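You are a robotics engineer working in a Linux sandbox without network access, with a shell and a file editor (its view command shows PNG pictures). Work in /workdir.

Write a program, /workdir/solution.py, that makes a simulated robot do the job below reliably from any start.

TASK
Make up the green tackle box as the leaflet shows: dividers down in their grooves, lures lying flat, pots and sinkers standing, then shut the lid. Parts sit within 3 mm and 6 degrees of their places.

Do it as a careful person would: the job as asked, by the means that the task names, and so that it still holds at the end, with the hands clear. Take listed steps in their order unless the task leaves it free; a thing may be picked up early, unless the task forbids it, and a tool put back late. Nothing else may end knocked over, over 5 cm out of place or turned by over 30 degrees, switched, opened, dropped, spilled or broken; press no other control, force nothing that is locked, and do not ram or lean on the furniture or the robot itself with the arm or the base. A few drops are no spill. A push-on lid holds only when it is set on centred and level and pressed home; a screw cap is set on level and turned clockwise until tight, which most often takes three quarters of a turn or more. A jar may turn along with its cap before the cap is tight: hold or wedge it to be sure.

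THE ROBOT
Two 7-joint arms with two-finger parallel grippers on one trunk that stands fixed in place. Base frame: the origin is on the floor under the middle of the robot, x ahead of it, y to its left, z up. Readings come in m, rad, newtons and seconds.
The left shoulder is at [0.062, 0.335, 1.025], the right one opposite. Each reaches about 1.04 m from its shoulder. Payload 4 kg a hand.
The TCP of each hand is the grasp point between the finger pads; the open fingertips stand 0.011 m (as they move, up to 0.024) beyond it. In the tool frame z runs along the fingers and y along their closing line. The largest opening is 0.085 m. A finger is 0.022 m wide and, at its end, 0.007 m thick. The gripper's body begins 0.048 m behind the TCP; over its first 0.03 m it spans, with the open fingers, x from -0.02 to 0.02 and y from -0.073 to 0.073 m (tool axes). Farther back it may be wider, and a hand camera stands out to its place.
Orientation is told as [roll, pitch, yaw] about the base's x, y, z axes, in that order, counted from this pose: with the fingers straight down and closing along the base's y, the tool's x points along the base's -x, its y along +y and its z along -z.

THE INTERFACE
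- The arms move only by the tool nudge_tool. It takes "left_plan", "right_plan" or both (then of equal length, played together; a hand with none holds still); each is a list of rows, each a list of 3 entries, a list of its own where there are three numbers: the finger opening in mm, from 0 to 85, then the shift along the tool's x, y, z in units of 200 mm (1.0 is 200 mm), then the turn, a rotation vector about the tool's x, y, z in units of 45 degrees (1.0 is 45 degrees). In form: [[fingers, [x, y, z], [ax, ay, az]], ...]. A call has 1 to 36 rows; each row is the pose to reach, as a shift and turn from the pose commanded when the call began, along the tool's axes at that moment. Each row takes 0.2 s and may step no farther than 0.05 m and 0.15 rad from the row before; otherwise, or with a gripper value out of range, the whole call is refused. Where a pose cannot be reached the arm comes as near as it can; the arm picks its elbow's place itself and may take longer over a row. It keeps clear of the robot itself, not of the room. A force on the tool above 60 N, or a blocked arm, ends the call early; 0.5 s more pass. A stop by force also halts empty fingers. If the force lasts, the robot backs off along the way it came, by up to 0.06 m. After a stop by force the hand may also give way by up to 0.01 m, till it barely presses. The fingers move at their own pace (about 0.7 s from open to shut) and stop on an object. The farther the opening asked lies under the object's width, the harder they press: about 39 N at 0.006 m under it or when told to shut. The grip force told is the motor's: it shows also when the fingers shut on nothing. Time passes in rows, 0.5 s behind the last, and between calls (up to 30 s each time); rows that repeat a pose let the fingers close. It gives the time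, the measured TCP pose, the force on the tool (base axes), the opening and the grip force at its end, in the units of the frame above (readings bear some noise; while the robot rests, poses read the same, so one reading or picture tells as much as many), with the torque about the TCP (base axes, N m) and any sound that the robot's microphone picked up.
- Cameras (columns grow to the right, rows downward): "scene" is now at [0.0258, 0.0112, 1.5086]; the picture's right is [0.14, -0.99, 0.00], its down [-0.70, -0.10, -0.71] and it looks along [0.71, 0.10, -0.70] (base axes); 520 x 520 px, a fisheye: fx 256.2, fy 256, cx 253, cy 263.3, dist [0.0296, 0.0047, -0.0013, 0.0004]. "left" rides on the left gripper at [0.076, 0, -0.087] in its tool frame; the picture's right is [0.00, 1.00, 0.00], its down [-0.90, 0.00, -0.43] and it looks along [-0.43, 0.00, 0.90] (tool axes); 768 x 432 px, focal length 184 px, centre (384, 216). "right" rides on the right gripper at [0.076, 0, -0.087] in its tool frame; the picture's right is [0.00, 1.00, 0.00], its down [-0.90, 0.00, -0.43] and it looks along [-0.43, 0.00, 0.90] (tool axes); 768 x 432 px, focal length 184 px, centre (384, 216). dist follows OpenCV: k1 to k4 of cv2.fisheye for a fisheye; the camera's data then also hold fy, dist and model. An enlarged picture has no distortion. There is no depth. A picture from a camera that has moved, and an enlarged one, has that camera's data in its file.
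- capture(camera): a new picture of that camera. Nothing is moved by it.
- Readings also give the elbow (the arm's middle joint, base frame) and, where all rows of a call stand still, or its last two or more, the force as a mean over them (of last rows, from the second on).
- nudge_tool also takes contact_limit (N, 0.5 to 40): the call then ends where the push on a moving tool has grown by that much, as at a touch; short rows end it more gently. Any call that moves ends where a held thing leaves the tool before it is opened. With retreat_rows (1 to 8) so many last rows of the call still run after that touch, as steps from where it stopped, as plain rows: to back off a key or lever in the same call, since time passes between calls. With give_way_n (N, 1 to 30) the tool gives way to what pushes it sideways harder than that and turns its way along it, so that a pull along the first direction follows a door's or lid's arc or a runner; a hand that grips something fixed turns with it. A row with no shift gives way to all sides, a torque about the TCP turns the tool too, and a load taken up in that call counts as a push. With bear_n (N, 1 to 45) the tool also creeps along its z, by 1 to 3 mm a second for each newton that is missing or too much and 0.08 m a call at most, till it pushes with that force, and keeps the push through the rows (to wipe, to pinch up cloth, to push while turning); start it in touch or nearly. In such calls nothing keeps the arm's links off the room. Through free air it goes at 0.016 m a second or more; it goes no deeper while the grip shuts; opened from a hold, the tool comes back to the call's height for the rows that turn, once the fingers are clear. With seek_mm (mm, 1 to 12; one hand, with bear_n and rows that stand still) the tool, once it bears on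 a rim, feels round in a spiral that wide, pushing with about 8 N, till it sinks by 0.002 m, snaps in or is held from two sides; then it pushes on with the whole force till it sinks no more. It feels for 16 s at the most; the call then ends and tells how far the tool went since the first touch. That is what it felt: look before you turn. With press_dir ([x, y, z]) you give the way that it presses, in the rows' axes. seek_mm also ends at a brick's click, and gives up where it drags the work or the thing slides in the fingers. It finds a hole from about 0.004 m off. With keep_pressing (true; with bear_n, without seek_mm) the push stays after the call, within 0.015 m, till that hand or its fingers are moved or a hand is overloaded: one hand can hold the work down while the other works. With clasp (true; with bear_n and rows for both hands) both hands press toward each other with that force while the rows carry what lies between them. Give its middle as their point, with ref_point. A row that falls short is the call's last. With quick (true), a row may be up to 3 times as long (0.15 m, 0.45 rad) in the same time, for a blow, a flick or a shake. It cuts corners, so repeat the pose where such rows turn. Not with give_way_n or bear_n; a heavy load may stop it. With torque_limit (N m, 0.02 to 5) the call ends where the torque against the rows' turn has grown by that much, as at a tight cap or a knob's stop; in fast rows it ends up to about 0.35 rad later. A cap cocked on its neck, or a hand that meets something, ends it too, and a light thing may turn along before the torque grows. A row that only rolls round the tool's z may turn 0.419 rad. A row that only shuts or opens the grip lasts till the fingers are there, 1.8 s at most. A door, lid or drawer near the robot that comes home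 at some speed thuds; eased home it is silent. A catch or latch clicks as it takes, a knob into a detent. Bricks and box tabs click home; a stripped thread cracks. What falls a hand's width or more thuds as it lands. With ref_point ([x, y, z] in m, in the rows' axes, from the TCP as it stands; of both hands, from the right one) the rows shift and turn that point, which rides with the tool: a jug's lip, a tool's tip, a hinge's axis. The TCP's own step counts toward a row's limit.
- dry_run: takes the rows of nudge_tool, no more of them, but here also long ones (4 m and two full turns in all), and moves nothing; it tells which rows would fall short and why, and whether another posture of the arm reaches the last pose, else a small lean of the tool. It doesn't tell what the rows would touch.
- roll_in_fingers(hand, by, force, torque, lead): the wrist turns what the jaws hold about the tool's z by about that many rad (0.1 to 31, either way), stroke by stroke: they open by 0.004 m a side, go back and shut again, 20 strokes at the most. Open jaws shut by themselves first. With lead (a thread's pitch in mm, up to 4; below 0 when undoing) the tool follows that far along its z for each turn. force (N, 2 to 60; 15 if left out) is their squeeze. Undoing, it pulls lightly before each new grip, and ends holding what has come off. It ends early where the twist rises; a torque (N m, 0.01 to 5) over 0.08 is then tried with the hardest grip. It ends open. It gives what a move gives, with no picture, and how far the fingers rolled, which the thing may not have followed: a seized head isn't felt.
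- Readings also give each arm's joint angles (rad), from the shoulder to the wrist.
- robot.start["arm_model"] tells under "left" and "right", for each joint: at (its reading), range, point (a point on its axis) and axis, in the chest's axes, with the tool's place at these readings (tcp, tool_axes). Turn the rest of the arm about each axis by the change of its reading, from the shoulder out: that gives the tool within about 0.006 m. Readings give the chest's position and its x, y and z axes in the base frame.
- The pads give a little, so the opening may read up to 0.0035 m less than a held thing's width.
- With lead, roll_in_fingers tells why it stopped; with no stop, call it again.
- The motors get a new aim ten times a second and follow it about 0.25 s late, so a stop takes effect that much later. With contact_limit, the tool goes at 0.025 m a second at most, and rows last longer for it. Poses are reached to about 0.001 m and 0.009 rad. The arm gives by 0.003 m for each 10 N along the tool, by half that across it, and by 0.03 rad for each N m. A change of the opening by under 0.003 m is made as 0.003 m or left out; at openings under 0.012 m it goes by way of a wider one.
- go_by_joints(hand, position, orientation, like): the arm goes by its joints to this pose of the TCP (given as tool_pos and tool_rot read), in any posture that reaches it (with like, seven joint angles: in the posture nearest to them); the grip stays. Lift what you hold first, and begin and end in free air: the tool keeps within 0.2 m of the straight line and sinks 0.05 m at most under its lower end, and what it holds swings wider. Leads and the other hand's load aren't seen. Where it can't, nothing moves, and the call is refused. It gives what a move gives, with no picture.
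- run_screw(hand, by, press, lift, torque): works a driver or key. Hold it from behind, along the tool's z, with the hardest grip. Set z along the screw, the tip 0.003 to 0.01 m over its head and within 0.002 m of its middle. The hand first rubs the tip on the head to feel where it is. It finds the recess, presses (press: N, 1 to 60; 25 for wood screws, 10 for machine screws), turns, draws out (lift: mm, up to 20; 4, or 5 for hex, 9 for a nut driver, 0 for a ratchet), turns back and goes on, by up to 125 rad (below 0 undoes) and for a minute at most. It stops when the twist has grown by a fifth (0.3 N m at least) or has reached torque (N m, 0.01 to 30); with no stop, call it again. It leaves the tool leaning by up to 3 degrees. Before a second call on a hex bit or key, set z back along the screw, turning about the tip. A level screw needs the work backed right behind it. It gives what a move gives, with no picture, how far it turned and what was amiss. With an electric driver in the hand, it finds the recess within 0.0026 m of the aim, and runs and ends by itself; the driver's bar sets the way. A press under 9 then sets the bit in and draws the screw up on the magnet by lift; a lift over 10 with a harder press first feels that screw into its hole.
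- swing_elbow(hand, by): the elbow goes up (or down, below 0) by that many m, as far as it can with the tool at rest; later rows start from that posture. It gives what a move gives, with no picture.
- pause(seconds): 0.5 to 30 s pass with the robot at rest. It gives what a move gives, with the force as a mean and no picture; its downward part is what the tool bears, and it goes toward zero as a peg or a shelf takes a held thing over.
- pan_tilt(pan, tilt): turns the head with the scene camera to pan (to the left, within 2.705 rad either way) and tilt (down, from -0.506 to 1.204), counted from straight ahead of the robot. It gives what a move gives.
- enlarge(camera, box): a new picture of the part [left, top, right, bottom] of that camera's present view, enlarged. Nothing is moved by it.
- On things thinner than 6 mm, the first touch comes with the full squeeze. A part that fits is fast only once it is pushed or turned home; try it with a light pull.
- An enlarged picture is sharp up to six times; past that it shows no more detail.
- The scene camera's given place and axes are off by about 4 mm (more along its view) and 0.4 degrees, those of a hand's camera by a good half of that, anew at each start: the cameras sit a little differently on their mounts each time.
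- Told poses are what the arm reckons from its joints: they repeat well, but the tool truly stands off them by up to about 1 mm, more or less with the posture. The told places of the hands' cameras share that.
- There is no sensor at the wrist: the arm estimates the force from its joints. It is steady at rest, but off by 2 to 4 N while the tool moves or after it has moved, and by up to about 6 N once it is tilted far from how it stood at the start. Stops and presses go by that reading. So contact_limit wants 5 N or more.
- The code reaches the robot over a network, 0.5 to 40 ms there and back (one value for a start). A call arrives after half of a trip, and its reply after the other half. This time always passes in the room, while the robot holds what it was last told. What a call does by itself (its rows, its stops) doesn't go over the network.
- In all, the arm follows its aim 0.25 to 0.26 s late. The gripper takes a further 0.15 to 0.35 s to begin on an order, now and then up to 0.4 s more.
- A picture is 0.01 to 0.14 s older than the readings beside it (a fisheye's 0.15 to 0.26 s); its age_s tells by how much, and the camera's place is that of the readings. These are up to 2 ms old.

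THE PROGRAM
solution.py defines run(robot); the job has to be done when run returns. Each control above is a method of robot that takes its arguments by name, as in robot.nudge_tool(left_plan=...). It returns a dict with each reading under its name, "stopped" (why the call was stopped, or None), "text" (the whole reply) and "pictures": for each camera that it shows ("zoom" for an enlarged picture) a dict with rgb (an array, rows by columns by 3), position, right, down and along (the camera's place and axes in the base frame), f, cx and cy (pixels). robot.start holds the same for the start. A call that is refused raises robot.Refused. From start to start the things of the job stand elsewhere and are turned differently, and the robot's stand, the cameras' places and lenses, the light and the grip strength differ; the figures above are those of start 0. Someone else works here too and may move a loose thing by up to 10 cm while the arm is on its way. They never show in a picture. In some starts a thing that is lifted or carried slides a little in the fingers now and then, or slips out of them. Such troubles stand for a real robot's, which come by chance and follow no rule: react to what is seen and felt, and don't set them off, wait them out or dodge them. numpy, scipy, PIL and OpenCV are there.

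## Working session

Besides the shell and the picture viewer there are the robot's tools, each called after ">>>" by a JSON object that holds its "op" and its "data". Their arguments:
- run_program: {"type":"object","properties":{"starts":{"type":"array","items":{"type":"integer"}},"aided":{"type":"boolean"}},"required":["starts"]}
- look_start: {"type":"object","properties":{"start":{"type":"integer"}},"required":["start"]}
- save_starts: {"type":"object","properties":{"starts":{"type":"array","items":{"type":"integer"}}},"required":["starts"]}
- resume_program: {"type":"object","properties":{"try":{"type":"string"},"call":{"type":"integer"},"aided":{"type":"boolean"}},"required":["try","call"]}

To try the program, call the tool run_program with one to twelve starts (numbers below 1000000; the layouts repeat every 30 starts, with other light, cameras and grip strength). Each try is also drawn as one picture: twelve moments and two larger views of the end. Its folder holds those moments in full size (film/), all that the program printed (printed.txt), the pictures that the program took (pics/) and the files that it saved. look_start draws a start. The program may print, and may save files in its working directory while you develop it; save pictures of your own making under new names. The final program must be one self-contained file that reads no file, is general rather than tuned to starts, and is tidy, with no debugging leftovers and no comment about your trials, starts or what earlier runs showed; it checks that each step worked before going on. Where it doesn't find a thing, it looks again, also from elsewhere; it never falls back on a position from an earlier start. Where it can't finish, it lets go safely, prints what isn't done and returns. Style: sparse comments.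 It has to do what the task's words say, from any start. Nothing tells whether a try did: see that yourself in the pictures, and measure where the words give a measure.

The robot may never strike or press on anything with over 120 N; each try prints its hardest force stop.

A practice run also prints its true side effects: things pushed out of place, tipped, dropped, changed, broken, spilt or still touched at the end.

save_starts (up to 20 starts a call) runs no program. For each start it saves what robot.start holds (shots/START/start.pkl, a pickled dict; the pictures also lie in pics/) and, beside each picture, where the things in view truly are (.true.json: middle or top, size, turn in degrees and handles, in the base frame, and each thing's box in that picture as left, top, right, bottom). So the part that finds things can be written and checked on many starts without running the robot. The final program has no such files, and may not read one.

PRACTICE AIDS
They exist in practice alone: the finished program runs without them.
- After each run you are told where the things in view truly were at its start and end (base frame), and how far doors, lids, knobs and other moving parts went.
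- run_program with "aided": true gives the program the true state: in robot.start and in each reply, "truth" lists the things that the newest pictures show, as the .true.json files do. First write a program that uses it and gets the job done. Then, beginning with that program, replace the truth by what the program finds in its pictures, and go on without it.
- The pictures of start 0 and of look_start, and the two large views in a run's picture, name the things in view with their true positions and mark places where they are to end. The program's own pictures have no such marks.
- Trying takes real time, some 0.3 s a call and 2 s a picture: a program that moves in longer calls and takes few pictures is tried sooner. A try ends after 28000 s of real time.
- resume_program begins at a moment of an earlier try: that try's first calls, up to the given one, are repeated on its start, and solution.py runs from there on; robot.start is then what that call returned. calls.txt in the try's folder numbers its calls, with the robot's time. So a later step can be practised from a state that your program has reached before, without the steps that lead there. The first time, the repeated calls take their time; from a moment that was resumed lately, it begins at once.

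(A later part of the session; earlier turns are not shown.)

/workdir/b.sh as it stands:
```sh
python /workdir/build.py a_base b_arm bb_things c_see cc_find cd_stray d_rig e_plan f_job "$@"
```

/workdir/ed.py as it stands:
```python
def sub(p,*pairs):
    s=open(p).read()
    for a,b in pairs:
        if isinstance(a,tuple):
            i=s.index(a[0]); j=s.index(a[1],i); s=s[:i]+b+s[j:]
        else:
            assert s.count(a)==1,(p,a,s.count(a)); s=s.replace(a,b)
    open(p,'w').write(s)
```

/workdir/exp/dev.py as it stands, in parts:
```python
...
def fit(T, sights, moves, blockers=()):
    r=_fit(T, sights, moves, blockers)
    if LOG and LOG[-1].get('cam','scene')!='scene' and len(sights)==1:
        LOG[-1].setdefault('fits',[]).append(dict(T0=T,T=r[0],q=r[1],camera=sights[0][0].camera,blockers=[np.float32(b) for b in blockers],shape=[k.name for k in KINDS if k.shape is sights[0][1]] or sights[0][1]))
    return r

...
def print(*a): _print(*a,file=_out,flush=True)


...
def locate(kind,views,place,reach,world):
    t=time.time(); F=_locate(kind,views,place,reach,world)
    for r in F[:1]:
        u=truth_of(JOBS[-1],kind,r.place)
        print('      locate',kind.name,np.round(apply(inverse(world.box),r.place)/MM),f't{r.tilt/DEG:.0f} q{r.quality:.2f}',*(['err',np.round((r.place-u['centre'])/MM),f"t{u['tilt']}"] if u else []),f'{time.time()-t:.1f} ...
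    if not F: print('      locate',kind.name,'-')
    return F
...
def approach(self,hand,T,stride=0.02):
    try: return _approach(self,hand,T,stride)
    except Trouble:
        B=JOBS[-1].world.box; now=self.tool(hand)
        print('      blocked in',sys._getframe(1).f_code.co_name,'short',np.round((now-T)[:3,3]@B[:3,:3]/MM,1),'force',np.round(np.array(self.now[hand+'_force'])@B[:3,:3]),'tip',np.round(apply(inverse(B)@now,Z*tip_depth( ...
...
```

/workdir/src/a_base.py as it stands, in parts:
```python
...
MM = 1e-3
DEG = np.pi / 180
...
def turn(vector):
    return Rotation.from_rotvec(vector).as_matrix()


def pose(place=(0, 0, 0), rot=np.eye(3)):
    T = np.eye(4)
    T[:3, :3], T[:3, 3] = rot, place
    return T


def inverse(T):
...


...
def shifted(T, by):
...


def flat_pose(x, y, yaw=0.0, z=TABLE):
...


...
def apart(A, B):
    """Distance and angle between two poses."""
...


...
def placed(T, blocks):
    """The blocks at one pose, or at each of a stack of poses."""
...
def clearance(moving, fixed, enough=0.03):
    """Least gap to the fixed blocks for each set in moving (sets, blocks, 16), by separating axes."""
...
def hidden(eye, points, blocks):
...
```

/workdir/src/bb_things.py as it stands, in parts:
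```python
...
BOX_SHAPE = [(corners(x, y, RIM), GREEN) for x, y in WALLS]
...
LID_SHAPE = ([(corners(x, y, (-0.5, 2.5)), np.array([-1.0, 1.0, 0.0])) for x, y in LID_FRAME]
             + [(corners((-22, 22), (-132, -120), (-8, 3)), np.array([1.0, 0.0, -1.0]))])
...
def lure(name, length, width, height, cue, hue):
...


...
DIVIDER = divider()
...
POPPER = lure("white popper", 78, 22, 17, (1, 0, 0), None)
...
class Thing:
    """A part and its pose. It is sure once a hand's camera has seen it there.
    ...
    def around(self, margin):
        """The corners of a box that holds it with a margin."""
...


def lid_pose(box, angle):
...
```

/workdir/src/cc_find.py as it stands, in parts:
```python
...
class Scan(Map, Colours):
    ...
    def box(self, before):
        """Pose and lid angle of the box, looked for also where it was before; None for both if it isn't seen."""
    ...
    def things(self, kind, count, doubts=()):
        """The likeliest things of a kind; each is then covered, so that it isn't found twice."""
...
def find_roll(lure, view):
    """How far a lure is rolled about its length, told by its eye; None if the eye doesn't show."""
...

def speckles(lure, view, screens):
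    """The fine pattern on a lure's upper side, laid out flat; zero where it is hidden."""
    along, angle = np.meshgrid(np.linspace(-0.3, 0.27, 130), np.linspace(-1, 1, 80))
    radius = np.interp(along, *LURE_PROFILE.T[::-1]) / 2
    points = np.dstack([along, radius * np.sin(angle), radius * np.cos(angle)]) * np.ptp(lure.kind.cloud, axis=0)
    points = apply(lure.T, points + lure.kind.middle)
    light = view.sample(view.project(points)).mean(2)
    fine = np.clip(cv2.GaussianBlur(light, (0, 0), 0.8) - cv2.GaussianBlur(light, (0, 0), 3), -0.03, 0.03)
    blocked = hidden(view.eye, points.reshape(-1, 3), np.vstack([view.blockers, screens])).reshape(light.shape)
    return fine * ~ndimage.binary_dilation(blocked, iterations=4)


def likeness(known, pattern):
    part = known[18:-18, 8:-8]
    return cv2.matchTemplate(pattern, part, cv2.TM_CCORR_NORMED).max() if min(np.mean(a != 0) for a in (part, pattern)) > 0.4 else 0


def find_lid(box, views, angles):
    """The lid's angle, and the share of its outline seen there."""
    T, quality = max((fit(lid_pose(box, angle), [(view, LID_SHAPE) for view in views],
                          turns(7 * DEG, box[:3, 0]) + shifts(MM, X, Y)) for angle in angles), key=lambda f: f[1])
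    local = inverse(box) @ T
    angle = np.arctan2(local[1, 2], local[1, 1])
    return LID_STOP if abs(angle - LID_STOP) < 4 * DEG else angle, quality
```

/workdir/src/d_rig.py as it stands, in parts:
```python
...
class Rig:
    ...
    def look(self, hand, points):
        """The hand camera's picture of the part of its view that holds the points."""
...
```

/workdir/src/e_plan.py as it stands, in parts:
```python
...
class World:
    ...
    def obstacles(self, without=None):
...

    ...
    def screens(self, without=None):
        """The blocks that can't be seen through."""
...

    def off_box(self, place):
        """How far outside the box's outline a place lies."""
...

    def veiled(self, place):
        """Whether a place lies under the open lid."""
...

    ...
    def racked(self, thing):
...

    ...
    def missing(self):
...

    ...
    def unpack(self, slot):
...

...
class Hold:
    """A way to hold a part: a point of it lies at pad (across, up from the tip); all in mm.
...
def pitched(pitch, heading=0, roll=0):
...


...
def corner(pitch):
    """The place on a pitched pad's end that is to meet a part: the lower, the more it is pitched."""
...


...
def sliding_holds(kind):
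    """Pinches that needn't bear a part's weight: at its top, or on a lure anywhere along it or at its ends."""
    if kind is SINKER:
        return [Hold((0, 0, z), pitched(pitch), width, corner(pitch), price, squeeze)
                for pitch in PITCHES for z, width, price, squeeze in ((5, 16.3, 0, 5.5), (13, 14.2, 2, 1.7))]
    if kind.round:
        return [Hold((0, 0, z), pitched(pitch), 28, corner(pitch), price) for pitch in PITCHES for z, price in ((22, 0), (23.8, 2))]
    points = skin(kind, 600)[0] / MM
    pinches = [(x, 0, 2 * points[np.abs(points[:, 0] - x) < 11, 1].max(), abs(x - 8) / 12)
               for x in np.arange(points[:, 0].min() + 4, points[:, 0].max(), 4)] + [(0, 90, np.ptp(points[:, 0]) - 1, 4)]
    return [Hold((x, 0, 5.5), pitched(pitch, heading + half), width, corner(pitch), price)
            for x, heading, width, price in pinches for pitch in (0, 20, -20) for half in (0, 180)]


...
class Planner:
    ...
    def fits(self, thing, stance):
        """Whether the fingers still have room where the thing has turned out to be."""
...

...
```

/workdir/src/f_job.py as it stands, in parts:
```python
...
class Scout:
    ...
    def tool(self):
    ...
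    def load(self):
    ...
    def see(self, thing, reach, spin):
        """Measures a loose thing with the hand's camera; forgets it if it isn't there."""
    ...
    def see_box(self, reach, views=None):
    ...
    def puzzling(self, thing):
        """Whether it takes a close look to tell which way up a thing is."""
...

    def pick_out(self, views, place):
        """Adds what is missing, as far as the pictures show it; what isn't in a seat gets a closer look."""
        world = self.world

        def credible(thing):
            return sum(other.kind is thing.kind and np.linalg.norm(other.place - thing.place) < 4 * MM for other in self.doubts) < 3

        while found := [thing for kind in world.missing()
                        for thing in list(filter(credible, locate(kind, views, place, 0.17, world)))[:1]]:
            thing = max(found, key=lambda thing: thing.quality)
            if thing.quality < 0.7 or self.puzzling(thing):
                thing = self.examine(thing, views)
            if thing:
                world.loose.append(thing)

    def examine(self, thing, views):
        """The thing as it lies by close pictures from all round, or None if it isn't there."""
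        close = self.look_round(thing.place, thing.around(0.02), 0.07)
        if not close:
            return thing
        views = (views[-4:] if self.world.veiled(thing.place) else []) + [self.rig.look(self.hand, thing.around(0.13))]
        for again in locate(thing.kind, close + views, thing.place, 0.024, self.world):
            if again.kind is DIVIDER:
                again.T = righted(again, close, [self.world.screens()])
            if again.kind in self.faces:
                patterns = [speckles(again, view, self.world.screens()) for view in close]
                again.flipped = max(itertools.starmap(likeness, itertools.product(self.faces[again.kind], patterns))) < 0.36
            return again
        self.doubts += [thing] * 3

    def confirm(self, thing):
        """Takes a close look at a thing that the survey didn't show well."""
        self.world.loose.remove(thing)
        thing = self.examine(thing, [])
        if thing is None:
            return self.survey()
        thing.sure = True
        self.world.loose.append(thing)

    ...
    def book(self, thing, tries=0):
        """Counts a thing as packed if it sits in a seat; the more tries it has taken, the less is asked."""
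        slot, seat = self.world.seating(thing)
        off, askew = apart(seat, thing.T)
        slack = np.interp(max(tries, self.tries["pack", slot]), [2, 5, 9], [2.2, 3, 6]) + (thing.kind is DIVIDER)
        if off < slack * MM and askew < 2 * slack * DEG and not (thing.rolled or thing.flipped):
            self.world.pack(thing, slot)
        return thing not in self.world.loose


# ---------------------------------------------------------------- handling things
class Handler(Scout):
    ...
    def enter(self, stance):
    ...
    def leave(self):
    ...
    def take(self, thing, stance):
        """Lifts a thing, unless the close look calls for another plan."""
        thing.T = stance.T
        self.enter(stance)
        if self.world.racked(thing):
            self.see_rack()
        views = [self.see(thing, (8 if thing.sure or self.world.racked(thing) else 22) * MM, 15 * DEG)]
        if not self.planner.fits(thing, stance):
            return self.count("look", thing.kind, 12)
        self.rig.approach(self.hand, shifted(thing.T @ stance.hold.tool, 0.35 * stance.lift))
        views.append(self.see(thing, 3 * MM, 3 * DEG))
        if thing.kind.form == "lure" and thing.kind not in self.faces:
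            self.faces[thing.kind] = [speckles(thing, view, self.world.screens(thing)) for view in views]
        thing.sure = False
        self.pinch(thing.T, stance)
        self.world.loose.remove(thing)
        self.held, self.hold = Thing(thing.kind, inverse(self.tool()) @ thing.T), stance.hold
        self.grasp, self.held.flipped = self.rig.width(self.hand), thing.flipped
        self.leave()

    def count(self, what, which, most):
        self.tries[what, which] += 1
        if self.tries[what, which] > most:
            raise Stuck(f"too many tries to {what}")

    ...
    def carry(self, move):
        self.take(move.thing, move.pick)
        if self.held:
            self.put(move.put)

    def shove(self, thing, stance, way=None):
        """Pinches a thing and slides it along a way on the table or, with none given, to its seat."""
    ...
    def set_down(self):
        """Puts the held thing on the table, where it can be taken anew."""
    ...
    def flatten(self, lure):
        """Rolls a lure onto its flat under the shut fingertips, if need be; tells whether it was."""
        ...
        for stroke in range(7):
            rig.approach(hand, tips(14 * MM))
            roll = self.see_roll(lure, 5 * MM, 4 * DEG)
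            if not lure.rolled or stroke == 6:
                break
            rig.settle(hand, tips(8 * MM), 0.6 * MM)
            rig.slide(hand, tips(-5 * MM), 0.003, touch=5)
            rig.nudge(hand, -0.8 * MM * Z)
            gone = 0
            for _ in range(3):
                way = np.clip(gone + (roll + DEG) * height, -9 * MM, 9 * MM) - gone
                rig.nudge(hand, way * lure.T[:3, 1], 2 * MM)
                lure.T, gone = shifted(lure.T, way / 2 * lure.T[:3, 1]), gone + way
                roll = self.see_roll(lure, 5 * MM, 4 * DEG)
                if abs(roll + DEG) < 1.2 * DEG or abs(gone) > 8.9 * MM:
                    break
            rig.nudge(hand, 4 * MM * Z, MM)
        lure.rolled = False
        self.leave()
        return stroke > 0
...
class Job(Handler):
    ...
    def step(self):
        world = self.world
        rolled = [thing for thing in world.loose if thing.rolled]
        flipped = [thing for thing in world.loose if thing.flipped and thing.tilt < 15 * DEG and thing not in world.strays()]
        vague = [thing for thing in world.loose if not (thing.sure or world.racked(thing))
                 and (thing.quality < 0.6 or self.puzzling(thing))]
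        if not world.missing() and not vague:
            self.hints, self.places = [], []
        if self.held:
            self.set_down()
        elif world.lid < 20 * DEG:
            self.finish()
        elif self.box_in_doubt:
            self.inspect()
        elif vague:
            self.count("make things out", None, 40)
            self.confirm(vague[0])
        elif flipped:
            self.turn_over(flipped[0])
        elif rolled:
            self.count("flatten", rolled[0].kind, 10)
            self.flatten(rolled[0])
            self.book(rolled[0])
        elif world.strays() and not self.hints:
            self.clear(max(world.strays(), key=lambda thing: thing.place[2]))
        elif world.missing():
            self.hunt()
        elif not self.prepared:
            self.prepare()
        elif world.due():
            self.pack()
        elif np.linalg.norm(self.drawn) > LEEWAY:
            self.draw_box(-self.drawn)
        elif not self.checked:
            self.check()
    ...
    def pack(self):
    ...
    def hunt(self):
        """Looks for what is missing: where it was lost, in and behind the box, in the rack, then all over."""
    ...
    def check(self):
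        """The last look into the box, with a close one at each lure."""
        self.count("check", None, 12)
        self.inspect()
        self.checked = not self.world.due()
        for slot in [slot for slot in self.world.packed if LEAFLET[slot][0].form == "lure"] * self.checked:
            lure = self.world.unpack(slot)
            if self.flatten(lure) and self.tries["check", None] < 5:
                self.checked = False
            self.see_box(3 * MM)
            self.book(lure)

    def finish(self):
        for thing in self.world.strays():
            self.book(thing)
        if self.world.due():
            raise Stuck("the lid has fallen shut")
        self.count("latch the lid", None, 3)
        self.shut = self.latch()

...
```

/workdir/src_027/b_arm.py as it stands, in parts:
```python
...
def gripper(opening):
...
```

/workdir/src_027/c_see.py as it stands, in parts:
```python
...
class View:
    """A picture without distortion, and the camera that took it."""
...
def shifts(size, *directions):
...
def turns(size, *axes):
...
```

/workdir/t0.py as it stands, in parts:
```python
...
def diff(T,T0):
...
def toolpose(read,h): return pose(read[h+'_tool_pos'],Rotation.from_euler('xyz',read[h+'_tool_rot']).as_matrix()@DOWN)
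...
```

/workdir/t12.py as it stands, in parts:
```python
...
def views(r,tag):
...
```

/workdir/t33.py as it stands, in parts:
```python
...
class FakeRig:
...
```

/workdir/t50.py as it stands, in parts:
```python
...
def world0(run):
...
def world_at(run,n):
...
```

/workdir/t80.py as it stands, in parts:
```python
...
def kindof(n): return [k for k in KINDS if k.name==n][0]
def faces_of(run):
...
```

```bash
cd /workdir && grep -n -A14 "^def gripper" src/*.py; cat > t83.py <<'E'
from t50 import *
w,e=world_at('048_start134',900); P=Planner(FakeRig(),w)
print([ (t.kind.name,diff(t.T,w.box)) for t in w.loose],list(w.packed))
for half in (0,180):
  for dx,dy in ((0,4.8),(-0.8,4.8),(0.8,4.8),(0,6),(-0.8,6),(0.8,6),(0,-5),(-0.8,-5),(0.8,-5)):
    seat=w.seat(7)@pose(rot=turn(Z*half*DEG))
    t=Thing(POPPER,w.seat(7)@pose((dx*MM,dy*MM,0),turn(Z*(half-1.3)*DEG)),sure=True); w.loose=[t]; w.packed.pop(7,None)
    t0=time.time(); s=P.shove(t,seat)
    print(half,dx,dy,s and (float(round(s.price,1)),s.hand,float(round(s.hold.width,1)),float(round(s.opening,1)),(s.hold.tool[:3,3]/MM).round(),float(round(clearance(placed(np.array([shifted(t.T@s.hold.tool,k*s.lift) for k in (0,.15,.35)]),gripper(s.opening)),w.obstacles(t)).min()/MM,1))),round(time.time()-t0,1))
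E
python t83.py
```

```text
src/b_arm.py:13:def gripper(opening):
src/b_arm.py-14-    w, tip = opening / 2, tip_depth(opening)
src/b_arm.py-15-    out, back = (np.interp(opening, [0, 10, 30, 50, 85], at) for at in ([56, 58, 60.5, 63, 63], [64, 67, 72, 77, 88]))
src/b_arm.py-16-    parts = []
src/b_arm.py-17-    for s in (-1, 1):
src/b_arm.py-18-        outer, inner = rods(np.array([[0, s * (w + 24.5), tip - 50], [0, s * (w + 7), tip - 44]]) * MM,
src/b_arm.py-19-                            np.array([[0, s * out, -back], [0, s * 13.2, -78]]) * MM, 6.2 * MM)
src/b_arm.py-20-        outer[3], inner[3] = 7.5 * MM, 13.5 * MM
src/b_arm.py-21-        parts += [block((-11, 11), (s * w, s * (w + 6.5)), (tip - 37.5, tip)),
src/b_arm.py-22-                  block((-7.5, 7.5), (s * w, s * (w + 13)), (tip - 48, tip - 6)),
src/b_arm.py-23-                  block((-7.5, 7.5), (s * w, s * (w + 21)), (tip - 50, tip - 34)), outer, inner]
src/b_arm.py-24-    return np.array(parts + [
src/b_arm.py-25-        block((-8, 8), (-out, out), (-90, -back), 6.5),
src/b_arm.py-26-        block((-38, 38), (-42, 42), (-240, -85), 2),
src/b_arm.py-27-        block((-20, 20), (-42, 42), (-85, -68), 2),
[] [0, 1, 2, 3, 4, 5, 11, 12, 13, 14, 9, 10, 6, 8]
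0 0 4.8 None 0.4
0 -0.8 4.8 None 0.2
0 0.8 4.8 None 0.2
0 0 6 None 0.2
0 -0.8 6 None 0.2
0 0.8 6 None 0.2
0 0 -5 None 0.2
0 -0.8 -5 None 0.2
0 0.8 -5 None 0.2
180 0 4.8 (2.9, 'left', 10.2, 17.2, array([-36.,   0.,  30.]), 0.9) 0.2
180 -0.8 4.8 (3.4, 'left', 10.2, 17.2, array([-36.,   0.,  30.]), 0.5) 0.2
180 0.8 4.8 None 0.2
180 0 6 (2.9, 'left', 10.2, 17.2, array([-36.,   0.,  30.]), 0.9) 0.2
180 -0.8 6 (3.4, 'left', 10.2, 17.2, array([-36.,   0.,  30.]), 0.4) 0.2
180 0.8 6 None 0.2
180 0 -5 (3.6, 'left', 10.2, 17.2, array([-36.,   0.,  30.]), 0.3) 0.2
180 -0.8 -5 None 0.2
180 0.8 -5 None 0.2
```

```bash
cd /workdir && cat > /tmp/e.py <<'E'
import sys; sys.path.insert(0,'/workdir')
from ed import sub
sub('/workdir/src/e_plan.py',
('points[:, 0].max(), 4)] + [(0, 90','points[:, 0].max(), 1)] + [(0, 90'),
('''    return [Hold((x, 0, 5.5), pitched(pitch, heading + half), width, corner(pitch), price)
            for x, heading, width, price in pinches for pitch in (0, 20, -20) for half in (0, 180)]''',
'''    return [Hold((x, 0, 5.5), pitched(pitch, heading + half, roll), width, corner(pitch), price + abs(roll) / 5)
            for x, heading, width, price in pinches for half in (0, 180)
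            for pitch, roll in ((0, 0), (20, 0), (-20, 0), (0, 7), (0, -7))]'''))
E
python /tmp/e.py; python t83.py
```

```text
[] [0, 1, 2, 3, 4, 5, 11, 12, 13, 14, 9, 10, 6, 8]
0 0 4.8 (4.8, 'left', 18.9, 22.4, array([36., -3., 29.]), 0.4) 1.2
0 -0.8 4.8 (4.5, 'left', 18.9, 22.4, array([36., -3., 29.]), 0.6) 0.9
0 0.8 4.8 (5.7, 'right', 10.2, 13.7, array([-35.,  -3.,  30.]), 0.6) 1.0
0 0 6 None 0.9
0 -0.8 6 None 0.9
0 0.8 6 None 0.9
0 0 -5 (3.6, 'right', 10.2, 17.2, array([-35.,   0.,  30.]), 0.3) 1.2
0 -0.8 -5 (5.4, 'right', 11.9, 15.4, array([-33.,   3.,  30.]), 0.8) 1.1
0 0.8 -5 (4.1, 'right', 10.2, 13.7, array([-35.,   0.,  30.]), 0.8) 1.1
180 0 4.8 (2.9, 'left', 10.2, 17.2, array([-36.,   0.,  30.]), 0.9) 1.4
180 -0.8 4.8 (3.4, 'left', 10.2, 17.2, array([-36.,   0.,  30.]), 0.5) 1.3
180 0.8 4.8 (2.7, 'left', 10.2, 17.2, array([-35.,   0.,  30.]), 1.1) 1.2
180 0 6 (2.9, 'left', 10.2, 17.2, array([-36.,   0.,  30.]), 0.9) 1.1
180 -0.8 6 (3.4, 'left', 10.2, 17.2, array([-36.,   0.,  30.]), 0.4) 1.0
180 0.8 6 (2.7, 'left', 10.2, 17.2, array([-35.,   0.,  30.]), 1.0) 1.0
180 0 -5 (3.6, 'left', 10.2, 17.2, array([-36.,   0.,  30.]), 0.3) 1.0
180 -0.8 -5 (6.0, 'left', 10.2, 13.7, array([-35.,  -3.,  30.]), 0.4) 1.0
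180 0.8 -5 (6.0, 'left', 10.2, 13.7, array([-35.,  -3.,  30.]), 0.4) 0.9
```

```bash
cd /workdir && cat > /tmp/e.py <<'E'
import sys; sys.path.insert(0,'/workdir')
from ed import sub
sub('/workdir/src/cc_find.py',
('''zero where it is hidden."""
    along, angle = np.meshgrid(np.linspace(-0.3, 0.27, 130)''','''zero where it is hidden or glares."""
    along, angle = np.meshgrid(np.linspace(-0.3, 0.22, 120)'''),
('''    return fine * ~ndimage.binary_dilation(blocked, iterations=4)
''','''    edges = cv2.GaussianBlur(fine, (0, 0), 2.5) > 0.016
    return fine * ~ndimage.binary_dilation(blocked | edges | (light > np.log(261)), iterations=4)
'''),
(('def likeness','def find_lid'),'''def likeness(known, pattern):
    """How well two patterns match; NaN if either shows too little."""
    part = known[18:-18, 8:-8]
    enough = min(np.mean(a != 0) for a in (part, pattern)) > 0.4
    return cv2.matchTemplate(pattern, part, cv2.TM_CCORR_NORMED).max() if enough else np.nan


'''))
E
python /tmp/e.py; cat > t84.py <<'E'
from t80 import *
S=pickle.load(open('/tmp/lures.pkl','rb'))
def mk(rgb,f,c,cam,bl):
    return View(dict(rgb=rgb,f=f,cx=c[0]+.5,cy=c[1]+.5),cam,bl)
for s in sorted(S,key=lambda s:s['tilt']):
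    k=kindof(s['kind']); V=[mk(*v) for v in s['V']]
    F=[speckles(Thing(k,T),mk(*v),np.zeros((0,16))) for T,v in s['F']]
    Pt=[speckles(Thing(k,s['T']),v,s['screens']) for v in V]
    print(s['run'],s['n'],k.name[:5],s['tilt'],[np.round([likeness(f,p) for p in Pt],2) for f in F])
E
python t84.py | sed 's/array//g'
```

```text
037_start16 154 orang 3 [([0.77, 0.88, 0.57, 0.76], dtype=float32), ([0.63, 0.74, 0.49, 0.61], dtype=float32)]
037_start8 104 green 3 [([0.42, 0.69, 0.7 , 0.86], dtype=float32), ([0.45, 0.69, 0.69, 0.78], dtype=float32)]
037_start8 179 orang 3 [([0.74, 0.68, 0.57, 0.8 ], dtype=float32), ([0.64, 0.64, 0.55, 0.68], dtype=float32)]
042_start127 844 orang 3 [([0.75, 0.67, 0.62, 0.62], dtype=float32), ([0.71, 0.64, 0.5 , 0.56], dtype=float32)]
042_start128 469 green 3 [([0.73, 0.7 , 0.39, 0.66], dtype=float32), ([0.73, 0.7 , 0.44, 0.68], dtype=float32)]
048_start134 993 white 3 [([0.36, 0.55, 0.59, 0.51], dtype=float32), ([0.26, 0.48, 0.52, 0.41], dtype=float32)]
048_start140 890 orang 3 [([0.73, 0.69, 0.6 , 0.61], dtype=float32), ([0.54, 0.48, 0.5 , 0.5 ], dtype=float32)]
048_start140 1124 orang 3 [([0.74, 0.69, 0.6 , 0.6 ], dtype=float32), ([0.57, 0.53, 0.47, 0.53], dtype=float32)]
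048_start140 1184 orang 3 [([0.7 , 0.66, 0.62, 0.64], dtype=float32), ([0.52, 0.46, 0.46, 0.49], dtype=float32)]
048_start140 1243 orang 3 [([0.71, 0.67, 0.65, 0.63], dtype=float32), ([0.52, 0.48, 0.51, 0.5 ], dtype=float32)]
048_start143 1040 orang 3 [([0.65, 0.64, 0.62, 0.6 ], dtype=float32), ([0.55, 0.53, 0.56, 0.53], dtype=float32)]
048_start143 1101 orang 3 [([0.69, 0.65, 0.63, 0.65], dtype=float32), ([0.56, 0.54, 0.59, 0.6 ], dtype=float32)]
048_start143 1160 orang 3 [([0.69, 0.66, 0.6 , 0.67], dtype=float32), ([0.56, 0.58, 0.58, 0.57], dtype=float32)]
048_start143 1219 orang 3 [([0.68, 0.63, 0.63, 0.63], dtype=float32), ([0.56, 0.56, 0.55, 0.56], dtype=float32)]
048_start143 1278 orang 3 [([0.66, 0.64, 0.62, 0.62], dtype=float32), ([0.55, 0.53, 0.55, 0.55], dtype=float32)]
048_start143 1354 orang 3 [([0.61, 0.65, 0.68, 0.67], dtype=float32), ([0.53, 0.55, 0.55, 0.55], dtype=float32)]
048_start143 1494 orang 3 [([0.66, 0.64, 0.66, 0.67], dtype=float32), ([0.57, 0.53, 0.57, 0.53], dtype=float32)]
037_start8 56 white 25 [([nan, nan, nan, nan]), ([nan, nan, nan, nan])]
042_start127 697 green 25 [([0.44, 0.52, 0.31, 0.38], dtype=float32), ([0.47, 0.54, 0.36, 0.44], dtype=float32)]
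042_start128 358 green 25 [([0.6 , 0.42, 0.42, 0.6 ], dtype=float32), ([0.6 , 0.42, 0.4 , 0.55], dtype=float32)]
048_start134 464 white 25 [([0.61, 0.76, 0.54, 0.44], dtype=float32), ([0.46, 0.6 , 0.33, 0.23], dtype=float32)]
048_start134 906 white 25 [([0.57, 0.78, 0.57, 0.38], dtype=float32), ([0.42, 0.57, 0.35, 0.16], dtype=float32)]
048_start134 1033 white 25 [([0.57, 0.78, 0.53, 0.32], dtype=float32), ([0.43, 0.58, 0.33, 0.19], dtype=float32)]
048_start140 1021 white 25 [([0.72, 0.6 , 0.45, 0.53], dtype=float32), ([0.76, 0.62, 0.44, 0.53], dtype=float32)]
037_start8 142 green 76 [([0.18, 0.14, 0.17, 0.12], dtype=float32), ([0.12, 0.13, 0.21, 0.07], dtype=float32)]
048_start143 327 white 78 [([nan, nan, nan, nan]), ([nan, nan, nan, nan])]
048_start143 357 white 78 [([nan, nan, nan, nan]), ([nan, nan, nan, nan])]
048_start143 390 white 78 [([nan, nan, nan, nan]), ([nan, nan, nan, nan])]
048_start143 418 white 78 [([nan, nan, nan, nan]), ([nan, nan, nan, nan])]
048_start143 518 white 78 [([nan, nan, nan, nan]), ([nan, nan, nan, nan])]
048_start143 551 white 78 [([nan, nan, nan, nan]), ([nan, nan, nan, nan])]
037_start5 59 white 128 [([0.21, 0.19, 0.13, 0.13], dtype=float32), ([0.11, 0.18, 0.13, 0.08], dtype=float32)]
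037_start5 178 green 163 [([0.17, 0.16, 0.23, 0.17], dtype=float32), ([0.15, 0.15, 0.25, 0.17], dtype=float32)]
038_start120 264 white 164 [([0.23, 0.15, 0.13, 0.12], dtype=float32), ([0.17, 0.14, 0.1 , 0.11], dtype=float32)]
037_start5 211 green 171 [([0.15, 0.18, 0.11, 0.15], dtype=float32), ([0.14, 0.14, 0.11, 0.14], dtype=float32)]
037_start16 58 white 172 [([0.17, 0.16, 0.18, 0.17], dtype=float32), ([0.18, 0.14, 0.15, 0.15], dtype=float32)]
037_start5 91 white 172 [([0.1 , 0.1 , 0.11, 0.11], dtype=float32), ([0.12, 0.12, 0.1 , 0.11], dtype=float32)]
038_start120 291 white 172 [([0.14, 0.12, 0.13, 0.2 ], dtype=float32), ([0.15, 0.1 , 0.1 , 0.15], dtype=float32)]
048_start140 900 white 172 [([0.12, 0.13, 0.13, 0.12], dtype=float32), ([0.14, 0.14, 0.11, 0.12], dtype=float32)]
048_start143 590 white 172 [([nan, nan, nan, nan]), ([nan, nan, nan, nan])]
```

```bash
cd /workdir && cat > /tmp/e.py <<'E'
import sys; sys.path.insert(0,'/workdir')
from ed import sub
sub('/workdir/src/cc_find.py',
(('def find_lid','    local = inverse(box) @ T'),'''def find_lid(box, views, angles):
    """The lid's angle, and the share of its outline and of its tab seen there."""
    def shown(angle):
        T, whole = fit(lid_pose(box, angle), [(view, LID_SHAPE) for view in views], turns(7 * DEG, box[:3, 0]) + shifts(MM, X, Y))
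        return T, 0.7 * whole + 0.3 * fit(T, [(view, LID_SHAPE[3:]) for view in views], shifts(2 * MM, X, Y))[1]

    T, quality = max(map(shown, angles), key=lambda f: f[1])
'''))
sub('/workdir/src/f_job.py',
(('    def pick_out','        def credible'),'''    def vague(self):
        """The things that a survey didn't show well enough."""
        return [thing for thing in self.world.loose
                if not (thing.sure or self.world.racked(thing)) and (thing.quality < 0.6 or self.puzzling(thing))]

    def pick_out(self, views, place):
        """Adds what is missing or vague, as far as the pictures show it; what isn't in a seat gets a closer look."""
        world, guesses = self.world, self.vague()
        world.loose = [thing for thing in world.loose if thing not in guesses]

'''),
('''            if thing:
                world.loose.append(thing)
''','''            if thing:
                world.loose.append(thing)
        for guess in guesses:
            if world.missing()[guess.kind] and all(np.linalg.norm(guess.place - thing.place) > 0.02 for thing in world.things()):
                world.loose.append(guess)
'''),
('''        if not close:
            return thing
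''','''        if not close and thing.quality > 0.5:
            return thing
'''),
('''        views = (views[-4:] if self.world.veiled(thing.place) else []) + [self.rig.look(self.hand, thing.around(0.13))]
        for again in locate(thing.kind, close + views, thing.place, 0.024, self.world):
''','''        views = (views[-4:] if self.world.veiled(thing.place) else []) + [self.rig.look(self.hand, thing.around(0.13))]
        for again in locate(thing.kind, close + views, thing.place, 0.024, self.world) if close else ():
'''),
(('            if again.kind in self.faces:','            return again'),'''            if again.kind.form == "lure":
                again.flipped = self.wrong_side(again, close)
'''),
('''    def confirm(self''','''    def wrong_side(self, lure, views):
        """Whether a lure shows no eye on top, or another pattern than it did at first."""
        rolls = [find_roll(lure, view) for view in views]
        patterns = [speckles(lure, view, self.world.screens()) for view in views]
        matches = [likeness(known, pattern) for known in self.faces.get(lure.kind, ()) for pattern in patterns]
        if np.isfinite(matches).any():
            return np.nanmax(matches) < 0.36
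        return self.world.off_box(lure.place) > 0 and all(roll is None or abs(roll) > 50 * DEG for roll in rolls)

    def confirm(self'''),
(('        off, askew = apart(seat, thing.T)\n        slack','        if off < slack'),'''        off, askew = apart(seat, thing.T)
        if thing.kind is DIVIDER:  # its grooves hold it sideways, and it can't sit too low
            x, _, z = (inverse(seat) @ thing.T)[:3, 3]
            off = np.hypot(x, max(z, 0)) if off < 6 * MM else off
        tries = max(tries, self.tries["pack", slot], self.tries["check", None])
        slack = np.interp(tries, [2, 5, 9], [2.2, 3, 6]) + (thing.kind is DIVIDER)
'''),
(('        views = [self.see(thing, (8 if','        thing.sure = False'),'''        self.note_face(thing, self.see(thing, (8 if thing.sure or self.world.racked(thing) else 22) * MM, 15 * DEG))
        if not self.planner.fits(thing, stance):
            return self.count("look", thing.kind, 12)
        self.rig.approach(self.hand, shifted(thing.T @ stance.hold.tool, 0.35 * stance.lift))
        self.note_face(thing, self.see(thing, 3 * MM, 3 * DEG))
'''),
('''    def count(self''','''    def note_face(self, thing, view):
        """Keeps the first pictures of a lure's upper side, to know it by after a fall."""
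        if thing.kind.form == "lure" and thing.fit and len(self.faces.setdefault(thing.kind, [])) < 3:
            self.faces[thing.kind].append(speckles(thing, view, self.world.screens(thing)))

    def count(self'''),
('''        self.enter(stance)
        self.see(lure, 14 * MM, 15 * DEG)
        for stroke''','''        def hover():
            if self.world.off_box(lure.place) < 0:
                self.see_box(14 * MM)
            self.see(lure, 14 * MM, 15 * DEG)
            return lure.T

        self.enter(stance)
        before = hover()
        for stroke'''),
('''            gone = 0
            for _ in range(3):''','''            gone = 0
            if stroke % 3 == 2 and roll <= -28 * DEG:
                roll = -roll
            for _ in range(3):'''),
('''        self.leave()
        return stroke > 0
''','''        self.leave()
        lure.T = hover() if stroke else before
        return stroke > 0
'''),
(('        vague = [thing for thing in world.loose if not (thing.sure','        if self.held:\n            self.set_down()'),'''        likely = [thing for thing in self.vague() if not self.hints or apart(pose(self.hints[-1]), thing.T)[0] < 0.15]
        if not world.missing() and not self.vague():
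            self.hints, self.places = [], []
'''),
('''        elif vague:
            self.count("make things out", None, 40)
            self.confirm(vague[0])''','''        elif likely:
            self.count("make things out", None, 40)
            self.confirm(likely[0])'''),
('''        elif world.missing():
            self.hunt()''','''        elif world.missing() or self.vague():
            self.hunt()'''),
(('            lure = self.world.unpack(slot)\n            if self.flatten','    def finish'),'''            lying, lure = self.world.packed[slot], self.world.unpack(slot)
            if self.flatten(lure):
                self.checked &= self.tries["check", None] > 6
                self.book(lure)
            else:
                lure.T = self.world.box @ lying
                self.world.pack(lure, slot)

'''))
E
python /tmp/e.py; grep -n "def apart" -A4 src/a_base.py; ls shots | wc -l; grep -l "scan.box\|\.box(" t*.py
```

```text
59:def apart(A, B):
60-    """Distance and angle between two poses."""
61-    return (np.linalg.norm(A[:3, 3] - B[:3, 3]),
62-            Rotation.from_matrix(A[:3, :3].T @ B[:3, :3]).magnitude())
63-
37
t1.py
t2.py
```

```bash
cd /workdir && cat > /tmp/e.py <<'E'
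import sys; sys.path.insert(0,'/workdir')
from ed import sub
sub('/workdir/src/f_job.py',
(('        rolls = [find_roll(lure, view) for view in views]','    def confirm'),'''        if self.world.off_box(lure.place) > 0 and not any(shows_eye(lure, view) for view in views):
            return True
        patterns = [speckles(lure, view, self.world.screens()) for view in views]
        matches = [likeness(known, pattern) for known in self.faces.get(lure.kind, ()) for pattern in patterns]
        return np.isfinite(matches).any() and np.nanmax(matches) < 0.36

'''),
('''[])) < 3:
''','''[])) < 3 and shows_eye(thing, view):
'''))
sub('/workdir/src/cc_find.py',
('def speckles','''def shows_eye(lure, view):
    roll = find_roll(lure, view)
    return roll is not None and abs(roll) < 50 * DEG


def speckles'''))
E
python /tmp/e.py; cat > t85.py <<'E'
from t80 import *
for f in sorted(glob.glob('runs/04[28]*/log.pkl')):
    run=f.split('/')[1]
    L=[e for e in pickle.load(open(f,'rb')) if 'pic' in e and e['cam']=='scene' and 'overlook' in e['by'] and 'dist' not in e['pic']]
    o=[]
    for i in list(range(0,len(L)-5,6))[:3]:
        V=[View(dict(e['pic'],rgb=cv2.imdecode(e['pic']['rgb'],1))) for e in L[i:i+6]]
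        tr=[t for e in L[i:i+6] for t in e['truth'] or [] if t['name'].endswith('tackle box')]
        if not tr: continue
        T=flat_pose(*tr[0]['centre'][:2],tr[0]['yaw']*DEG)
        w=world0(run) if 0 else None
        T,q=fit(T,[(v,BOX_SHAPE) for v in V],shifts(22*MM,X,Y)+turns(9*DEG,Z))
        a,s=find_lid(T,V,np.array([95,107,119,131,143])*DEG); b,u=find_lid(T,V,np.array([3])*DEG)
        o.append(f'q{q:.2f} {a/DEG:.0f}:{s:.2f} shut:{u:.2f} |')
    print(run,*o,flush=True)
    F=faces_of(run); print('      eyes',[[int(shows_eye(t,v)) for t,v in F[k]] for k in F])
E
python t85.py
```

```text
042_start122
      eyes [[1, 1], [1, 1], [1, 1]]
042_start125
      eyes [[1, 1], [1, 1], [1, 1]]
042_start126
      eyes [[1, 1], [1, 1], [1, 1]]
042_start127
      eyes [[1, 1], [1, 1], [1, 1]]
042_start128
      eyes [[1, 1], [1, 1], [1, 1]]
042_start129
      eyes [[1, 1], [1, 1], [1, 1]]
042_start130
      eyes [[1, 1], [1, 1], [1, 1]]
042_start131
      eyes [[1, 1], [1, 1], [1, 1]]
048_start132
      eyes [[1, 1], [1, 1], [1, 1]]
048_start133
      eyes [[1, 1], [1, 1], [1, 1]]
048_start134
      eyes [[1, 1], [1, 1], [1, 0]]
048_start135
      eyes [[1, 1], [1, 1], [1, 1]]
048_start136
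      eyes [[1, 1], [1, 1], [1, 1]]
048_start137
      eyes [[1, 1], [1, 0], [1, 1]]
048_start138
      eyes [[1, 1], [1, 1], [1, 1]]
048_start139
      eyes []
048_start140
      eyes [[1, 1], [1, 1], [1, 1]]
048_start141
      eyes [[1, 1], [1, 1], [1, 1]]
048_start142
      eyes [[1, 1], [1, 1], [1, 1]]
048_start143
      eyes [[1, 1], [1, 1], [1, 1]]
```

```bash
cd /workdir && sed -i "s/ and 'dist' not in e\['pic'\]\]/ and e['pic']['rgb'].size and e['pic']['f']>300]/; /F=faces_of/d" t85.py && python - <<'E'
import pickle
L=[e for e in pickle.load(open('/workdir/runs/048_start139/log.pkl','rb')) if 'pic' in e and e['cam']=='scene']
for e in L[:9]: print(e['n'],e['by'],e['pic']['f'],list(e['pic'].keys()),len(e['truth'] or []))
E
python t85.py
```

```text
16 ['scan', 'survey', 'g'] 256.2 ['position', 'right', 'down', 'along', 'f', 'cx', 'cy', 'fy', 'dist', 'model', 'age_s', 'rgb'] 16
17 ['scan', 'survey', 'g'] 782.0 ['position', 'right', 'down', 'along', 'f', 'cx', 'cy', 'age_s', 'rgb'] 16
18 ['scan', 'survey', 'g'] 949.0 ['position', 'right', 'down', 'along', 'f', 'cx', 'cy', 'age_s', 'rgb'] 16
19 ['scan', 'survey', 'g'] 782.0 ['position', 'right', 'down', 'along', 'f', 'cx', 'cy', 'age_s', 'rgb'] 16
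20 ['scan', 'survey', 'g'] 1014.6 ['position', 'right', 'down', 'along', 'f', 'cx', 'cy', 'age_s', 'rgb'] 16
21 ['scan', 'survey', 'g'] 1141.7 ['position', 'right', 'down', 'along', 'f', 'cx', 'cy', 'age_s', 'rgb'] 16
22 ['scan', 'survey', 'g'] 1014.6 ['position', 'right', 'down', 'along', 'f', 'cx', 'cy', 'age_s', 'rgb'] 16
58 ['scan', 'survey', 'g'] 782.0 ['position', 'right', 'down', 'along', 'f', 'cx', 'cy', 'age_s', 'rgb'] 16
59 ['scan', 'survey', 'g'] 949.0 ['position', 'right', 'down', 'along', 'f', 'cx', 'cy', 'age_s', 'rgb'] 16
042_start122
042_start125
042_start126
042_start127
042_start128
042_start129
042_start130
042_start131
048_start132
048_start133
048_start134
048_start135
048_start136
048_start137
048_start138
048_start139
048_start140
048_start141
048_start142
048_start143
```

```bash
cd /workdir && sed -i "s/ and 'overlook' in e\['by'\]/ and 'scan' in e['by']/" t85.py && python t85.py
```

```text
042_start122 q0.75 125:0.56 shut:0.28 | q0.76 125:0.57 shut:0.31 | q0.79 125:0.56 shut:0.32 |
042_start125 q0.77 125:0.61 shut:0.28 |
042_start126 q0.75 125:0.60 shut:0.34 |
042_start127 q0.69 125:0.68 shut:0.46 | q0.75 125:0.67 shut:0.43 |
042_start128 q0.76 125:0.50 shut:0.33 | q0.75 125:0.48 shut:0.30 | q0.76 125:0.48 shut:0.31 |
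042_start129 q0.74 125:0.69 shut:0.44 | q0.78 125:0.69 shut:0.41 | q0.79 125:0.69 shut:0.44 |
042_start130 q0.75 125:0.67 shut:0.38 | q0.78 125:0.67 shut:0.39 | q0.78 125:0.67 shut:0.38 |
042_start131 q0.70 125:0.61 shut:0.36 | q0.72 125:0.61 shut:0.35 |
048_start132 q0.78 125:0.60 shut:0.27 | q0.79 125:0.59 shut:0.31 | q0.79 125:0.57 shut:0.29 |
048_start133 q0.71 125:0.64 shut:0.29 |
048_start134 q0.72 125:0.44 shut:0.38 | q0.72 125:0.65 shut:0.39 | q0.75 125:0.66 shut:0.40 |
048_start135 q0.80 125:0.61 shut:0.33 | q0.80 125:0.53 shut:0.37 | q0.80 125:0.53 shut:0.37 |
048_start136 q0.70 125:0.55 shut:0.27 |
048_start137 q0.79 125:0.63 shut:0.27 | q0.80 125:0.62 shut:0.29 |
048_start138 q0.72 125:0.70 shut:0.40 | q0.73 125:0.70 shut:0.40 | q0.77 125:0.70 shut:0.38 |
048_start139 q0.67 125:0.55 shut:0.33 | q0.55 129:0.41 shut:0.28 |
048_start140 q0.74 125:0.58 shut:0.31 | q0.74 125:0.59 shut:0.32 | q0.76 125:0.58 shut:0.25 |
048_start141 q0.77 125:0.55 shut:0.35 | q0.79 125:0.56 shut:0.33 |
048_start142 q0.66 125:0.57 shut:0.28 |
048_start143 q0.67 125:0.56 shut:0.36 | q0.70 121:0.54 shut:0.38 | q0.70 121:0.55 shut:0.38 |
```

```bash
cd /workdir && cat > t86.py <<'E'
from t80 import *
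for f in sorted(glob.glob('runs/04[28]*/log.pkl')):
    run=f.split('/')[1]; A=pickle.load(open(f,'rb'))
    L=[e for e in A if 'pic' in e and 'see_lid' in e['by']]; o=[]
    for e in L:
        tr=[t for t in e['truth'] or [] if t['name'].endswith('tackle box')]
        if not tr or 'fits' not in e: continue
        V=[View(dict(e['pic'],rgb=cv2.imdecode(e['pic']['rgb'],1)),e['fits'][0]['camera'],placed(toolpose(e['read'],e['cam']),gripper(24)))]
        T=flat_pose(*tr[0]['centre'][:2],tr[0]['yaw']*DEG)
        a,s=find_lid(T,V,np.array([125])*DEG); b,u=find_lid(T,V,np.array([3])*DEG)
        o.append(f'{a/DEG:.0f}:{s:.2f} {b/DEG:.0f}:{u:.2f} |')
    print(run,*o,flush=True)
E
python t86.py
```

```text
042_start122 125:0.56 -1:0.30 | 125:0.01 4:0.61 |
042_start125 125:0.58 -0:0.34 | 125:0.01 3:0.58 |
042_start126 125:0.56 -1:0.31 | 125:0.03 4:0.50 |
042_start127 125:0.50 -1:0.35 | 125:0.01 4:0.62 |
042_start128 125:0.54 -0:0.29 | 125:0.01 3:0.58 |
042_start129
042_start130
042_start131 125:0.60 -1:0.35 | 125:0.03 4:0.60 |
048_start132
048_start133 125:0.51 -0:0.27 | 125:0.00 3:0.53 |
048_start134 125:0.44 -0:0.33 | 125:0.07 4:0.53 |
048_start135 125:0.57 -1:0.31 | 125:0.01 4:0.48 |
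048_start136 125:0.60 -1:0.26 | 125:0.02 4:0.52 |
048_start137 125:0.57 -1:0.30 | 121:0.01 3:0.48 |
048_start138 125:0.56 0:0.32 | 125:0.00 4:0.61 |
048_start139
048_start140
048_start141 125:0.52 -1:0.33 | 125:0.03 3:0.57 |
048_start142 125:0.50 -1:0.34 | 125:0.03 3:0.65 |
048_start143
```

```bash
cd /workdir && cat > /tmp/e.py <<'E'
import sys; sys.path.insert(0,'/workdir')
from ed import sub
sub('/workdir/src/cc_find.py',
('''        return T, 0.7 * whole + 0.3 * fit(T, [(view, LID_SHAPE[3:]) for view in views], shifts(2 * MM, X, Y))[1]
''','''        tab = fit(T, [(view, LID_SHAPE[3:]) for view in views], shifts(2 * MM, X, Y))[1]
        return T, 0.7 * whole + 0.3 * tab - 0.13 * (angle < 20 * DEG)  # the box's rim alone passes for a shut lid's frame
'''))
E
python /tmp/e.py; sh b.sh exp/dev.py; python -m pyflakes solution.py 2>&1 | head
```

```text
python3.13: No module named pyflakes
```

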